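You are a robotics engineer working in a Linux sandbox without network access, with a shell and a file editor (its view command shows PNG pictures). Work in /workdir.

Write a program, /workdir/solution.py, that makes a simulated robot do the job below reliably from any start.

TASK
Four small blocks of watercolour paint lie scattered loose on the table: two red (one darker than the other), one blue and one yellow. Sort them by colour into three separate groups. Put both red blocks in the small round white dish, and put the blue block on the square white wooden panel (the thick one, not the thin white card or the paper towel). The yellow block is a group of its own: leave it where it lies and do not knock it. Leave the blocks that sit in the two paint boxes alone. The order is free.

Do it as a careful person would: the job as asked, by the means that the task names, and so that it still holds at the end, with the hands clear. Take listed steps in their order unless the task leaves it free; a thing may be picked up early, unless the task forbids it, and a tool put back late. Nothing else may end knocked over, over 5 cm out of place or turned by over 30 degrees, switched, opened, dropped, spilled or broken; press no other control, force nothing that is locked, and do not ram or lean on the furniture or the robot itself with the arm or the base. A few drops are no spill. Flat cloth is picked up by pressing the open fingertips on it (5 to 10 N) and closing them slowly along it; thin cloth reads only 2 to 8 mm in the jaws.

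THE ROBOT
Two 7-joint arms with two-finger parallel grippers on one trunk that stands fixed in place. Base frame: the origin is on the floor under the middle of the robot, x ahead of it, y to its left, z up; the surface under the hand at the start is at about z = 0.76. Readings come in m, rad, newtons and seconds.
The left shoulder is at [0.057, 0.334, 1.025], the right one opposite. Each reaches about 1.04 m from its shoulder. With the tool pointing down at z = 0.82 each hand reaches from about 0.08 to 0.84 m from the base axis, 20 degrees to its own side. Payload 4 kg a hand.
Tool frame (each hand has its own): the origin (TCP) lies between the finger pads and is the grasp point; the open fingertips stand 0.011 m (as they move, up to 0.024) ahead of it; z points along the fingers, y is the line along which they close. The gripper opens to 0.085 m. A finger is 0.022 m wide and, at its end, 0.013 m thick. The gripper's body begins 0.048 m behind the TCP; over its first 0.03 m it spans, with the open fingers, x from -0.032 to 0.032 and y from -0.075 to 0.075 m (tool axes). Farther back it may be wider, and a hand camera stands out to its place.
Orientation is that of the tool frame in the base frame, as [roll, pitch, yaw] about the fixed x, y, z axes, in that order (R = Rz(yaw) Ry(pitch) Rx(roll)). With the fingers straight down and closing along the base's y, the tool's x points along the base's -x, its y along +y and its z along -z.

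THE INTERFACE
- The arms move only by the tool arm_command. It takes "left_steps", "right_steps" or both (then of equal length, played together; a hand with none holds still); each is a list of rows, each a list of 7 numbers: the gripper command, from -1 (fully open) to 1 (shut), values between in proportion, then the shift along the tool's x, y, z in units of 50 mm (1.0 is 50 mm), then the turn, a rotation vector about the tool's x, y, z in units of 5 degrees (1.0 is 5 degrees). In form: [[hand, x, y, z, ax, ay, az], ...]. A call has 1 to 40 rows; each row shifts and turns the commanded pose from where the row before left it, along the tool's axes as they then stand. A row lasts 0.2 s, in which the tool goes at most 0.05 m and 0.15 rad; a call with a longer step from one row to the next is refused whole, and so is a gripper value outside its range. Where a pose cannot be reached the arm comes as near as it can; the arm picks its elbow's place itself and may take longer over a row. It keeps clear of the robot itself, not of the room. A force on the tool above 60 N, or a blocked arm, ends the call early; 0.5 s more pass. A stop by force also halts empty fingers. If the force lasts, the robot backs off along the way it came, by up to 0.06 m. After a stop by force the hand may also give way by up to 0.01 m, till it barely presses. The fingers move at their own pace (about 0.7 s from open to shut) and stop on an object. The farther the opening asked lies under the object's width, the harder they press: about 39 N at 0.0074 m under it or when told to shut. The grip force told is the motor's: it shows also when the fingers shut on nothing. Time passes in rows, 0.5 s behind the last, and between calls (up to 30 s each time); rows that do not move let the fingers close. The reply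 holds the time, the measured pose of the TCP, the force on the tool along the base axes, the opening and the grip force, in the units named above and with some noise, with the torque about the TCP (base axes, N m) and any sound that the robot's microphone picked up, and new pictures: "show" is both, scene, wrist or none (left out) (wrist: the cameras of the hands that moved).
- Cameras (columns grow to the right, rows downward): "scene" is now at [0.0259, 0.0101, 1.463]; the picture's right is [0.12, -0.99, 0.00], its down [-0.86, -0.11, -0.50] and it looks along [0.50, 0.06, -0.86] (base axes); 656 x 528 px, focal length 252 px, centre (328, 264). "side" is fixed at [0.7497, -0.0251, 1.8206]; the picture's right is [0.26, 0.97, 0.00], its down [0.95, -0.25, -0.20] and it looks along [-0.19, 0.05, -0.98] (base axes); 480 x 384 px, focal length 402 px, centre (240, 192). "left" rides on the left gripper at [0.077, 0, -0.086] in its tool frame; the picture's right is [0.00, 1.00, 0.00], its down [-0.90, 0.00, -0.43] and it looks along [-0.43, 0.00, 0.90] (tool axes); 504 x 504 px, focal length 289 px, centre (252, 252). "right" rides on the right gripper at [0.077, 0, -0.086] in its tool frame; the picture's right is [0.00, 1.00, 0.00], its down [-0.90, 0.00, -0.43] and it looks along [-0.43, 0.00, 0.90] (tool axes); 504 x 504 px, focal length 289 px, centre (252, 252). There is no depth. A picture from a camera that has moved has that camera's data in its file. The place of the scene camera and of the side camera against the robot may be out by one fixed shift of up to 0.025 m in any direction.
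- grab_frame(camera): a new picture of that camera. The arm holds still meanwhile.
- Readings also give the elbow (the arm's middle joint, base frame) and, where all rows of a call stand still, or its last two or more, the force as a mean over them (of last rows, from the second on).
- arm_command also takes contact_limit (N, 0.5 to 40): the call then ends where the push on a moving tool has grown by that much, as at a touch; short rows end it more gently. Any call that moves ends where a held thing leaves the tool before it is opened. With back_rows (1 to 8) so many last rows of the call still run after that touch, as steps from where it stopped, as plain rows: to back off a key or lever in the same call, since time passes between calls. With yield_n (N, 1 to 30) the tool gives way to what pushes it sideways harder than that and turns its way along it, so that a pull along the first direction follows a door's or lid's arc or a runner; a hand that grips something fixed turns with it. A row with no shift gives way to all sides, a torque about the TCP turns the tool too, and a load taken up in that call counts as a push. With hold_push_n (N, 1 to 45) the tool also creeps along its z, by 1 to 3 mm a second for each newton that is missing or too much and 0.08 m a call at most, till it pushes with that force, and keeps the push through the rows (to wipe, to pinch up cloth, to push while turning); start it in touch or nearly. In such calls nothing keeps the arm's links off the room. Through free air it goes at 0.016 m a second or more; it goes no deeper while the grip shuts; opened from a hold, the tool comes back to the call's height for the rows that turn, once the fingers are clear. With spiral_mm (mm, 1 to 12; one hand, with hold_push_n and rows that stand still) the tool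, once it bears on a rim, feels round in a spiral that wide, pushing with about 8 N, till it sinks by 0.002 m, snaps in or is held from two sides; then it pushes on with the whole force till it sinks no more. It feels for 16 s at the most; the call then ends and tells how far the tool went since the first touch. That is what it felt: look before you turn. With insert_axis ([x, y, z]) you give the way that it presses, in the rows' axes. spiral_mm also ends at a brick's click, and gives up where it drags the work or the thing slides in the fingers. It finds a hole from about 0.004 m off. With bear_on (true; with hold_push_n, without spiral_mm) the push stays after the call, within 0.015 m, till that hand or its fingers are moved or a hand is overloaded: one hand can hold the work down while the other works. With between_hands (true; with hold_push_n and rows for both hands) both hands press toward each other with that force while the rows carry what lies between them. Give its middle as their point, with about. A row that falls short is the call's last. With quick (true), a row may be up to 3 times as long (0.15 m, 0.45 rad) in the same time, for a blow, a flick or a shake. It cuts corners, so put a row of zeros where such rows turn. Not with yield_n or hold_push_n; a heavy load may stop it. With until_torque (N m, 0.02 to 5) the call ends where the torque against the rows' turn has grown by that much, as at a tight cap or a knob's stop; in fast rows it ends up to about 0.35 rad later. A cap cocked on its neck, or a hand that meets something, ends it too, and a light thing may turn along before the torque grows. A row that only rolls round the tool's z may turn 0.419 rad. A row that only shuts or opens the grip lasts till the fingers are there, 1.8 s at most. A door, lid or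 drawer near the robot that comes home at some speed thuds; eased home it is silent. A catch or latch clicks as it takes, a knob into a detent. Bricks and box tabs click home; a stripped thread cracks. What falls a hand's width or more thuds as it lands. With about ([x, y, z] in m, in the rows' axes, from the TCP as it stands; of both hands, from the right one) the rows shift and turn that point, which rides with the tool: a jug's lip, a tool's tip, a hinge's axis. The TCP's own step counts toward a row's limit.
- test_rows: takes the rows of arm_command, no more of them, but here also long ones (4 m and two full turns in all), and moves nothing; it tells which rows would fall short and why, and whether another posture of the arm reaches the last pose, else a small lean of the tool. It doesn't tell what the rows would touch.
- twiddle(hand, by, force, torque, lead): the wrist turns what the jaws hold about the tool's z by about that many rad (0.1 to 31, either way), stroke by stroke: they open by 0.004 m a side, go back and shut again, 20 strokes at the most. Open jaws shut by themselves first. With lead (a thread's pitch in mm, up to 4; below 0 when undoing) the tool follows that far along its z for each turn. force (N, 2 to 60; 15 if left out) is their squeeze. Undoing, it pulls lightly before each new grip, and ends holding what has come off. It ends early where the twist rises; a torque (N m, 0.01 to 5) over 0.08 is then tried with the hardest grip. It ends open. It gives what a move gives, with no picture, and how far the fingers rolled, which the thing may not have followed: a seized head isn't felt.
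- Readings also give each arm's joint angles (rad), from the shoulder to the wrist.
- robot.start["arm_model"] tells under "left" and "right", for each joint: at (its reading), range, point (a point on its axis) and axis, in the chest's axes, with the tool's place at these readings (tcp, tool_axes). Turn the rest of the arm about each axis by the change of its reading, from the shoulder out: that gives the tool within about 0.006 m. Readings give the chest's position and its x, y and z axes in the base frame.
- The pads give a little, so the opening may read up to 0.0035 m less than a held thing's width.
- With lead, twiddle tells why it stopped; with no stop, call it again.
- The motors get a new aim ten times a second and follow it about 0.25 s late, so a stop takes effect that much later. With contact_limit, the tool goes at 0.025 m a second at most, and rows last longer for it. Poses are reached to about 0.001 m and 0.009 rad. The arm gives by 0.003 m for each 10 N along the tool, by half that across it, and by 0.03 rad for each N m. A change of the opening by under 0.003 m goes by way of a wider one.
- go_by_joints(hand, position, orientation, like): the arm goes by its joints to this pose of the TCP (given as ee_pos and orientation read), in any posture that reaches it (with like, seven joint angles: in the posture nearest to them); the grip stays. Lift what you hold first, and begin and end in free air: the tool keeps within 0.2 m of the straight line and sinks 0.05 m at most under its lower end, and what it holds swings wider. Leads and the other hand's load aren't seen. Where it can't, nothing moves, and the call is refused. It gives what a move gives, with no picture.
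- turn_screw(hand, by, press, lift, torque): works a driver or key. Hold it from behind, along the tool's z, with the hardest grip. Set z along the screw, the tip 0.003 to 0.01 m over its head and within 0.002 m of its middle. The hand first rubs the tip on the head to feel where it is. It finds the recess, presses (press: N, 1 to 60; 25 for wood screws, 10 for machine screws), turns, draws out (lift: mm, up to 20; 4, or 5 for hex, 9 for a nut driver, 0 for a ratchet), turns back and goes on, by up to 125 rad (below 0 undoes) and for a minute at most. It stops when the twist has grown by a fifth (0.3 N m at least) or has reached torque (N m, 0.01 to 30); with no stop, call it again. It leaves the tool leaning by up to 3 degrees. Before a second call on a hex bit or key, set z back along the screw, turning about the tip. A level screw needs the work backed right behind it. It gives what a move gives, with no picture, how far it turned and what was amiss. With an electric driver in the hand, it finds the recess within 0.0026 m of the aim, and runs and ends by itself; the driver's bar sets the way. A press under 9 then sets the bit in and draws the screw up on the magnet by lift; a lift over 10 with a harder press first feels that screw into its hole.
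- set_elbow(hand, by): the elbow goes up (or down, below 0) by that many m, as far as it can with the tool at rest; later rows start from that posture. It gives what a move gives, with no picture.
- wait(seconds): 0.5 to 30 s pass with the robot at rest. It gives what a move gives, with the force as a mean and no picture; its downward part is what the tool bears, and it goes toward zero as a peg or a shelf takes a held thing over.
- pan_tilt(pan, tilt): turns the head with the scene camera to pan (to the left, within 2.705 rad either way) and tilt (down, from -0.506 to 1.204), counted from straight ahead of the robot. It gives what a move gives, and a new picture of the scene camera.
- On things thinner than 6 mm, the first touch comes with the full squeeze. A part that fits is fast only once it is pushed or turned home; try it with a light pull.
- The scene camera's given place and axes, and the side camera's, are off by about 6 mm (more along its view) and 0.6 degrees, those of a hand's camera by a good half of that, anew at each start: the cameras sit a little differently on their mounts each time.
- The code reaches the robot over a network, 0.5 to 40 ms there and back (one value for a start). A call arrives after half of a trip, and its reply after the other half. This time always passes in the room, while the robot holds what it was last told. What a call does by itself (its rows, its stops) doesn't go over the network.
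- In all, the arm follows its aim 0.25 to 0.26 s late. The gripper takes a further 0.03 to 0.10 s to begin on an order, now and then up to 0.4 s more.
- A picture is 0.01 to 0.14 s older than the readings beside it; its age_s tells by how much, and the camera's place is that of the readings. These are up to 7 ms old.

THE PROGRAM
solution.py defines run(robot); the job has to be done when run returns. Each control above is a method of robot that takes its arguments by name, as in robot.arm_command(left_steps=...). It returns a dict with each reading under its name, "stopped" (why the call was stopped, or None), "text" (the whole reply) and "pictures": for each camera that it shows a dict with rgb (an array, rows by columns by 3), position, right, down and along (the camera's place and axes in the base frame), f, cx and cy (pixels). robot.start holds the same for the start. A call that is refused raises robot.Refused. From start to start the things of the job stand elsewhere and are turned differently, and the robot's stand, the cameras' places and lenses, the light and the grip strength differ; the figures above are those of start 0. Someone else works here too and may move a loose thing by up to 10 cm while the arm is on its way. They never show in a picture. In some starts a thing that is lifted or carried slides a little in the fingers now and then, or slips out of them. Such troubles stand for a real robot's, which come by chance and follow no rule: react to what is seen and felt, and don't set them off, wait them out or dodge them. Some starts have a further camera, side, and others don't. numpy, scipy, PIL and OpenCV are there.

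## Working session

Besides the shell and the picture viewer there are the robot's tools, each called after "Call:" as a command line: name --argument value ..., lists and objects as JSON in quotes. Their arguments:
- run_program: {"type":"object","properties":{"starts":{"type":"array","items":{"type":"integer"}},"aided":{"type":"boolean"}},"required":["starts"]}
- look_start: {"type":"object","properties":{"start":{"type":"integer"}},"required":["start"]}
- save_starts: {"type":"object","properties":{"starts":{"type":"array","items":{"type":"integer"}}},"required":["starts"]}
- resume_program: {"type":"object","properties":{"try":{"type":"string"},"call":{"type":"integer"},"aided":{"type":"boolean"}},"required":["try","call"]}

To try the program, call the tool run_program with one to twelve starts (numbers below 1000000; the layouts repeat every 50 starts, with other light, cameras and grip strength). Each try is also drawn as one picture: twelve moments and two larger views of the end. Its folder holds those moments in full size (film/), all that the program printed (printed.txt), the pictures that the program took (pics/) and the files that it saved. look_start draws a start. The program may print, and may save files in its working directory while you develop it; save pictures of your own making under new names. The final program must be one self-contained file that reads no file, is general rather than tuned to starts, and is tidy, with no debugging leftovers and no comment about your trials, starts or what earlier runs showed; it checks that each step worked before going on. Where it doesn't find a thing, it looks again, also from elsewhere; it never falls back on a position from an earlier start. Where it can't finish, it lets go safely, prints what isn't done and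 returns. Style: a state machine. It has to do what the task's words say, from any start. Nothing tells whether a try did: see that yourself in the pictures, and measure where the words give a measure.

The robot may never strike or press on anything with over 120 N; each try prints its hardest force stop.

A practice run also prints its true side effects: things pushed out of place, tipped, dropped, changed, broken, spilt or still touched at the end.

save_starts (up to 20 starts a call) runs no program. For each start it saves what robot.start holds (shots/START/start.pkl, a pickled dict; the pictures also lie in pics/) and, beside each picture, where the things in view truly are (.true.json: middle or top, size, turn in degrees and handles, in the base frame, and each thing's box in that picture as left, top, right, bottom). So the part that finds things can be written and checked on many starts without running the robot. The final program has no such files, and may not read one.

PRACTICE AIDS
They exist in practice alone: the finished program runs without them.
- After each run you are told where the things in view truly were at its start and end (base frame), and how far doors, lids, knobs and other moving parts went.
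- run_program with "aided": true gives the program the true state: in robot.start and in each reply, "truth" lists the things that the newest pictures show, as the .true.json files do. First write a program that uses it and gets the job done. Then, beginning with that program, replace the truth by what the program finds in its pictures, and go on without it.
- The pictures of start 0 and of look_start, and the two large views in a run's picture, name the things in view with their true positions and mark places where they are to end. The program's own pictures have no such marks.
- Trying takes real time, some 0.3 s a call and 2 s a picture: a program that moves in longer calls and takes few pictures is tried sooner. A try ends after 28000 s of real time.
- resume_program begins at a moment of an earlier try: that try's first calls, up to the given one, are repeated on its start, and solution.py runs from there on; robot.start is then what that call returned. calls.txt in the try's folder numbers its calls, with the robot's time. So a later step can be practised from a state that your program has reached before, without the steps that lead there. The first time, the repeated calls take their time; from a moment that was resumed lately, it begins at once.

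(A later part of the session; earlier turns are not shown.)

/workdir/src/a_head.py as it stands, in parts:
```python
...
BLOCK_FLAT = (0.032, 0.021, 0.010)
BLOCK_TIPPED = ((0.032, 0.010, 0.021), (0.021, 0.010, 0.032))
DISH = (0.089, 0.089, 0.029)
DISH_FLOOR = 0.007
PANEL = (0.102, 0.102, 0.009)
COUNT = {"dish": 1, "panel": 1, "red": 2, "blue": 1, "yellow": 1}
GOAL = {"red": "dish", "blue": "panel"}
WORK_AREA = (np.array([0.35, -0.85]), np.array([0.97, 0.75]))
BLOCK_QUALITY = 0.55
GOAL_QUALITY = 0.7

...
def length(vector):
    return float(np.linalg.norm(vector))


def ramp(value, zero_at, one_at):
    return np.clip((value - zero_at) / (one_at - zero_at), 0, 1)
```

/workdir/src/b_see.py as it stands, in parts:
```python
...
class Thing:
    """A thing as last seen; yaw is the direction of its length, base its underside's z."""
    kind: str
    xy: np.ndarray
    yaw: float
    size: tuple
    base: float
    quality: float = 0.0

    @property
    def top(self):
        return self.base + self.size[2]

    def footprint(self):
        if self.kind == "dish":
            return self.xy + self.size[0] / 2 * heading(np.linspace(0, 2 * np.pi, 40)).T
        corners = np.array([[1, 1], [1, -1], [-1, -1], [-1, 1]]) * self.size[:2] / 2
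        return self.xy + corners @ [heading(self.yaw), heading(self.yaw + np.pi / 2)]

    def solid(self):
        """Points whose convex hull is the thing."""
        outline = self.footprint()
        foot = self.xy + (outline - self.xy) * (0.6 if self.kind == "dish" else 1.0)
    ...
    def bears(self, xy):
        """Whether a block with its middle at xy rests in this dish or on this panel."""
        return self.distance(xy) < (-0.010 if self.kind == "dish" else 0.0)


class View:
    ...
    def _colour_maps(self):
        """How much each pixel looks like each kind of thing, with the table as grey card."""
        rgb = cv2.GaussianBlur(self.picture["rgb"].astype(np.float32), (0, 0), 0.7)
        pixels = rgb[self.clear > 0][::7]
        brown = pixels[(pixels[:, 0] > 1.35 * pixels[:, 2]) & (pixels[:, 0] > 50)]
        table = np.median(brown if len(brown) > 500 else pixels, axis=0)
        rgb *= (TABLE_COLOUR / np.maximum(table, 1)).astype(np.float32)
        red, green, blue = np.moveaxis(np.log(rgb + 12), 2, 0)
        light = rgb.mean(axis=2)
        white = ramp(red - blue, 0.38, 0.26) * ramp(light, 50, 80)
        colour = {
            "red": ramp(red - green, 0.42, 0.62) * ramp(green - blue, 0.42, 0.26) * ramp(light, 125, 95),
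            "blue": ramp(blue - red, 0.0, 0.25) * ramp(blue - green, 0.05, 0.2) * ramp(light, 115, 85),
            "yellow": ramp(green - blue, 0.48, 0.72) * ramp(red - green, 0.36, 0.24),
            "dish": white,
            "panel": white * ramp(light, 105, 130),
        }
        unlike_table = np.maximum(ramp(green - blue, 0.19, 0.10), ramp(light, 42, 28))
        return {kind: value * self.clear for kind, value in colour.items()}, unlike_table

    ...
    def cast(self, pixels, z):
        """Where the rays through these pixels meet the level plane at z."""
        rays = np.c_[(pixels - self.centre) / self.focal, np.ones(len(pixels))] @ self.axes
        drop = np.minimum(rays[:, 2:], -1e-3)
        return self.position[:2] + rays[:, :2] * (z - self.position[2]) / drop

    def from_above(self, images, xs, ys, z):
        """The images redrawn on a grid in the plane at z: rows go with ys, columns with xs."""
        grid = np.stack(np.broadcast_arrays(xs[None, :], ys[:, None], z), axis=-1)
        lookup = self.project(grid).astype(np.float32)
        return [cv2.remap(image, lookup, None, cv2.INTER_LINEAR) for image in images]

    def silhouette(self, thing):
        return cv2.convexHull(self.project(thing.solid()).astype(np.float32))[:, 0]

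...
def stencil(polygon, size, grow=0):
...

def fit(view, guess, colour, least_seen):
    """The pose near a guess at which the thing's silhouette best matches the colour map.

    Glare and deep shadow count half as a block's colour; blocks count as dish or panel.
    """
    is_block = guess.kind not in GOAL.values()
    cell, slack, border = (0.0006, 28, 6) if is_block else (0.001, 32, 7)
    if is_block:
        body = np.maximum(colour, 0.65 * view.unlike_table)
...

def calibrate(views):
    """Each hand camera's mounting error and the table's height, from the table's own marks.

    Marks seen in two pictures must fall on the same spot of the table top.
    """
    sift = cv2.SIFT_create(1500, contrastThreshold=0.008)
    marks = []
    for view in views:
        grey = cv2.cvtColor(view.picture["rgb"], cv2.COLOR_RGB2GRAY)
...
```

View /workdir/pics/m6.png

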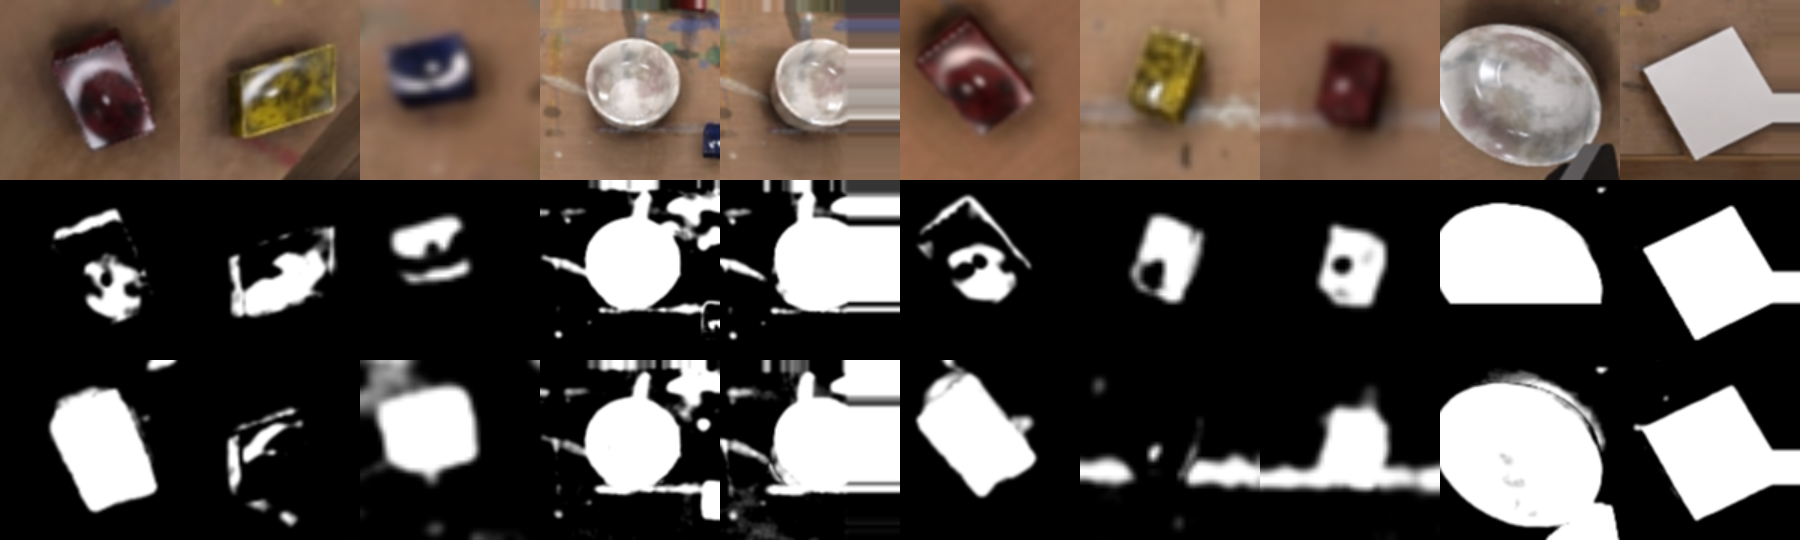

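```bash
cd /workdir; python3 - <<'E'
s=open('src/b_see.py').read()
a=s.index('def fit(view');b=s.index('def calibrate')
s=s[:a]+'''def fit(view, guess, colour, on_table=True):
    """The pose near a guess at which the thing's silhouette best matches the colour map.

    Glare and deep shadow count partly as a block's colour; blocks count as dish or panel.
    The quality is the share of the silhouette that is filled, less what spills round it.
    """
    is_block = guess.kind not in GOAL.values()
    if is_block:
        cell, slack, border, least_seen = 0.0006, 28, 6, 0.97
        body = np.maximum(colour, 0.68 * view.unlike_table)
    else:
        cell, slack, border, least_seen = 0.001, 32, 4, 0.6
        body = np.maximum(colour, 0.9 * np.maximum(view.colour["red"], view.colour["blue"]))

    def outline(yaw):
        return (view.cast(view.silhouette(replace(guess, yaw=yaw)), guess.top) - guess.xy) / cell

    half = int(np.linalg.norm(outline(0.0), axis=1).max() * 1.15) + 2 * border + 1
    size = (2 * half + 1,) * 2
    steps = np.arange(-half - slack, half + slack + 1) * cell
    body, paint, unlike, clear = view.from_above(
        [body * view.clear, colour, view.unlike_table * view.clear, view.clear],
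        guess.xy[0] + steps, guess.xy[1] + steps, guess.top)

    def match(yaw):
        polygon = outline(yaw) + half
        inside = stencil(polygon, size)
        ring = stencil(polygon, size, border) - inside
        score = (cv2.matchTemplate(2 * body - clear, inside / inside.sum(), cv2.TM_CCORR)
                 - 0.5 * cv2.matchTemplate(paint, ring / ring.sum(), cv2.TM_CCORR))
        _, peak, _, place = cv2.minMaxLoc(cv2.GaussianBlur(score, (0, 0), 1.5))
        return peak, yaw, place

    best = match(0.0)
    if guess.kind != "dish":
        best = max(map(match, np.radians(np.arange(0, 180 if is_block else 90, 10))))
        best = max(map(match, best[1] + np.radians(np.arange(-6, 7, 2))))
    _, yaw, (column, row) = best

    window = np.s_[row:row + size[0], column:column + size[1]]
    polygon = outline(yaw) + half
    inside = stencil(polygon, size)
    ring = stencil(polygon, size, 2 * border) - stencil(polygon, size, border - 1)

    def share(image, region):
        return (image[window] * region).sum() / (clear[window] * region).sum()

    quality = 0.0
    if (clear[window][inside > 0].mean() > least_seen
            and clear[window][ring > 0].mean() > least_seen - 0.12):
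        if is_block:
            filled = share(np.maximum(paint, 0.9 * unlike), inside) * ramp(share(paint, inside), 0.05, 0.25)
            spilt = share(paint, ring) * (0.7 if guess.kind == "red" else 2.0)
            quality = filled - spilt - 0.3 * on_table * share(unlike, ring)
        else:
            quality = 1 - 2 * (1 - share(body, inside)) - 0.6 * share(paint, ring)
    xy = guess.xy + (np.array([column, row]) - slack) * cell
    return replace(guess, xy=xy, yaw=float(yaw), quality=float(quality))


def seeds(view, colour, z, spread, level, most):
    """The places in the work area where a colour is densest, the densest first."""
    cell = spread / 3
    xs, ys = (np.arange(low, high, cell) for low, high in zip(*WORK_AREA))
    density = cv2.GaussianBlur(view.from_above([colour], xs, ys, z)[0], (0, 0), 3)
    found = []
    while len(found) < most:
        _, peak, _, (column, row) = cv2.minMaxLoc(density)
        if peak < level:
            break
        found.append(np.array([xs[column], ys[row]]))
        cv2.circle(density, (column, row), 8, 0, -1)
    return found


def find_goal(view, kind, table):
    """Whatever matches the dish or the panel in shape, size and colour."""
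    size = DISH if kind == "dish" else PANEL
    colour = view.colour[kind]
    fits = [fit(view, Thing(kind, xy, 0.0, size, table), colour)
            for xy in seeds(view, colour, table + size[2], 0.024, 0.4, 5)]
    return sorted((t for t in fits if t.quality > GOAL_QUALITY), key=lambda t: -t.quality)[:1]


def find_blocks(view, kind, table, goals):
    """The blocks of one colour, whether on the table, in the dish or on the panel."""
    colour = view.colour[kind].copy()
    found = []
    for xy in seeds(view, colour, table + BLOCK_FLAT[2], 0.006, 0.18, 12):
        base = table
        for goal in goals:
            if goal.bears(xy):
                base = goal.floor
        block = fit(view, Thing(kind, xy, 0.0, BLOCK_FLAT, base), colour, base == table)
        if 0.3 < block.quality < 0.85:
            for size in BLOCK_TIPPED:
                tipped = fit(view, Thing(kind, xy, 0.0, size, base), colour, base == table)
                if tipped.quality > max(block.quality + 0.08, 0.85):
                    block = tipped
        if block.quality > BLOCK_QUALITY and all(length(block.xy - t.xy) > SAME_PLACE for t in found):
            found.append(block)
            colour *= 1 - stencil(view.silhouette(block), colour.shape, 1)
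    return sorted(found, key=lambda t: -t.quality)[:COUNT[kind]]


'''+s[b:]
s=s.replace('''    def footprint(self):''','''    @property
    def floor(self):
        """The height at which a block rests in this dish or on this panel."""
        return self.base + DISH_FLOOR if self.kind == "dish" else self.top

    def footprint(self):''')
s=s.replace('white = ramp(red - blue, 0.38, 0.26)','white = ramp(red - blue, 0.35, 0.23)')
s=s.replace('"red": ramp(red - green, 0.42, 0.62)','"red": ramp(red - green, 0.38, 0.55)')
open('src/b_see.py','w').write(s)
s=open('src/a_head.py').read()
s=s.replace('GOAL_QUALITY = 0.7','GOAL_QUALITY = 0.65\nSAME_PLACE = 0.013')
open('src/a_head.py','w').write(s)
E
cat src/a_head.py src/b_see.py > see.py; OMP_NUM_THREADS=1 python3 t1.py 'runs/005_*/shots.pkl'
```

```text
runs/005_start14/shots.pkl
   0 survey  panel [ 66.1 -16.1] e4.1 a0 q0.88 False
   4 survey FALSE dish [ 65.5 -14.6] e442.5 a0 q0.59 False
   5 survey FALSE dish [ 66.7 -16.6] e458.9 a0 q0.59 False
   6 survey FALSE dish [ 65.7 -17. ] e465.2 a0 q0.63 False
   7 survey FALSE dish [ 64.8 -18.2] e479.1 a0 q0.60 False
   7 survey  panel [ 66.1 -15.4] e3.2 a0 q0.90 False
   8 crimson  yellow [62.4  6.1] e2.2 a4 q0.62 False
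   12 scarlet FALSE red [93.8  5.5] e192.1 a10 q0.51 False
   13 scarlet FALSE blue [91.7 -0.8] e252.2 a32 q0.69 False
   16 white FALSE dish [ 67.2 -15.8] e450.0 a0 q0.60 False
   17 white FALSE dish [ 66.9 -15.5] e447.8 a0 q0.76 False
runs/005_start23/shots.pkl
   3 survey FALSE panel [85.2  8.4] e693.8 a33 q0.55 False
   5 survey  yellow [ 77.1 -18.3] e5.1 a23 q0.86 True
   7 survey FALSE dish [ 76.5 -59.7] e711.7 a0 q0.59 False
   7 survey  yellow [ 77.6 -18. ] e0.6 a5 q0.68 False
   8 cobalt FALSE red [92.6  4.4] e279.6 a14 q0.56 False
   8 cobalt FALSE red [93.9 10.5] e316.4 a28 q0.43 False
   9 cobalt FALSE red [92.6  4.3] e278.9 a10 q0.53 False
   10 mixing FALSE red [92.8  4.7] e282.3 a10 q0.57 False
   10 mixing FALSE red [93.9 10.3] e315.1 a22 q0.48 False
   11 mixing FALSE red [92.8  4.7] e282.2 a10 q0.55 False
   11 mixing FALSE red [93.8 10.2] e314.1 a26 q0.52 False
   11 mixing FALSE blue [91.7  4.4] e135.8 a52 q0.70 False
   12 scarlet FALSE dish [ 77.6 -59.2] e705.8 a0 q0.72 False
   16 white FALSE dish [ 78.8 -61.3] e726.0 a0 q0.59 False
   17 white FALSE dish [ 79.2 -60.7] e719.9 a0 q0.74 False
runs/005_start28/shots.pkl
   0 survey  yellow [76.  -2.1] e0.9 a5 q0.55 False
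   1 survey  red [72.8 15. ] e4.0 a5 q0.94 True
   2 survey  dish [61.7 10.4] e3.2 a0 q0.95 False
   3 survey  red [73.1 14.4] e2.4 a9 q0.78 False
   4 survey  panel [ 63.2 -41.9] e3.6 a0 q0.86 False
   4 survey  yellow [75.9 -2.4] e4.1 a39 q0.61 False
   5 survey FALSE dish [ 62.6 -39.5] e496.1 a0 q0.68 False
   6 survey FALSE dish [ 62.9 -39.7] e498.1 a0 q0.62 False
   6 survey  panel [ 62.9 -41.9] e3.2 a0 q0.92 False
   7 survey FALSE dish [ 63.3 -41.5] e516.2 a0 q0.58 False
   8 crimson  dish [62.2 10. ] e4.1 a0 q0.95 False
   14 cobalt FALSE red [88.3  0.1] e211.4 a63 q0.48 False
   16 white FALSE dish [ 64.3 -41.5] e516.6 a0 q0.60 False
   17 white FALSE dish [ 64.  -41.7] e518.5 a0 q0.76 False
runs/005_start7/shots.pkl
   2 survey  dish [73.  45.4] e4.5 a0 q0.90 False
   3 survey FALSE red [87.  10.1] e112.0 a22 q0.49 False
   4 survey FALSE dish [ 60.6 -10.2] e573.1 a0 q0.59 False
   4 survey  yellow [75.4 -8.9] e1.0 a10 q0.62 False
   5 survey FALSE dish [ 61.6 -11. ] e578.9 a0 q0.62 False
   6 survey FALSE dish [ 62.5 -11.9] e586.1 a0 q0.67 False
   7 survey FALSE dish [ 62.  -12.7] e594.9 a0 q0.67 False
   7 survey  panel [62.6 -9.4] e5.0 a1 q0.90 False
   7 survey  yellow [75.5 -8.9] e1.6 a8 q0.65 False
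   8 crimson FALSE blue [87.   9.7] e277.6 a34 q0.63 False
   9 crimson FALSE red [87.8  9.6] e119.8 a38 q0.53 False
   9 crimson FALSE blue [86.9  9.7] e277.2 a34 q0.54 False
   10 cobalt  dish [73.1 45.6] e3.6 a0 q0.94 False
   10 cobalt FALSE panel [71.9 47.9] e584.1 a9 q0.54 False
   14 scarlet FALSE dish [62.5 -9.3] e560.5 a0 q0.62 False
   16 white FALSE dish [62.2 -9.7] e565.0 a0 q0.59 False
   16 white MISS scarlet
   17 white FALSE dish [63.2 -9.6] e562.3 a0 q0.75 False
('dish', True) 14 [ 1.7  0.  95. ] [ 0.   0.  81.2] [ 4.5  0.  99.9]
('panel', True) 14 [ 2.5  0.4 91.4] [ 1.   0.  86.2] [ 5.   1.  97.6]
('red', True) 26 [ 1.2  2.  87. ] [ 0.4  0.  78.1] [ 4.   9.  94.4]
('yellow', True) 13 [ 1.5  8.5 73. ] [ 0.   1.  55.2] [ 5.1 39.  86.4]
t 72 [1.4] [0.1] [5.3]
('blue', True) 13 [ 1.4  1.7 91.2] [ 0.6  0.  85.2] [ 2.3  5.  96.8]
('dish', False) 12 [ 1.6  0.  97.5] [ 1.   0.  93.7] [ 4.1  0.  99.8]
('red', False) 22 [ 1.1  0.9 91.1] [ 0.  0. 85.] [ 2.   4.  95.9]
('yellow', False) 7 [ 1.1  1.9 81. ] [ 0.2  0.  61.8] [ 2.2  4.  89. ]
('blue', False) 13 [ 1.   1.1 94. ] [ 0.2  0.  92.6] [ 1.7  4.  96.9]
('panel', False) 9 [ 1.3  0.6 96.3] [ 0.   0.  94.7] [ 2.2  1.  97.8]
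```

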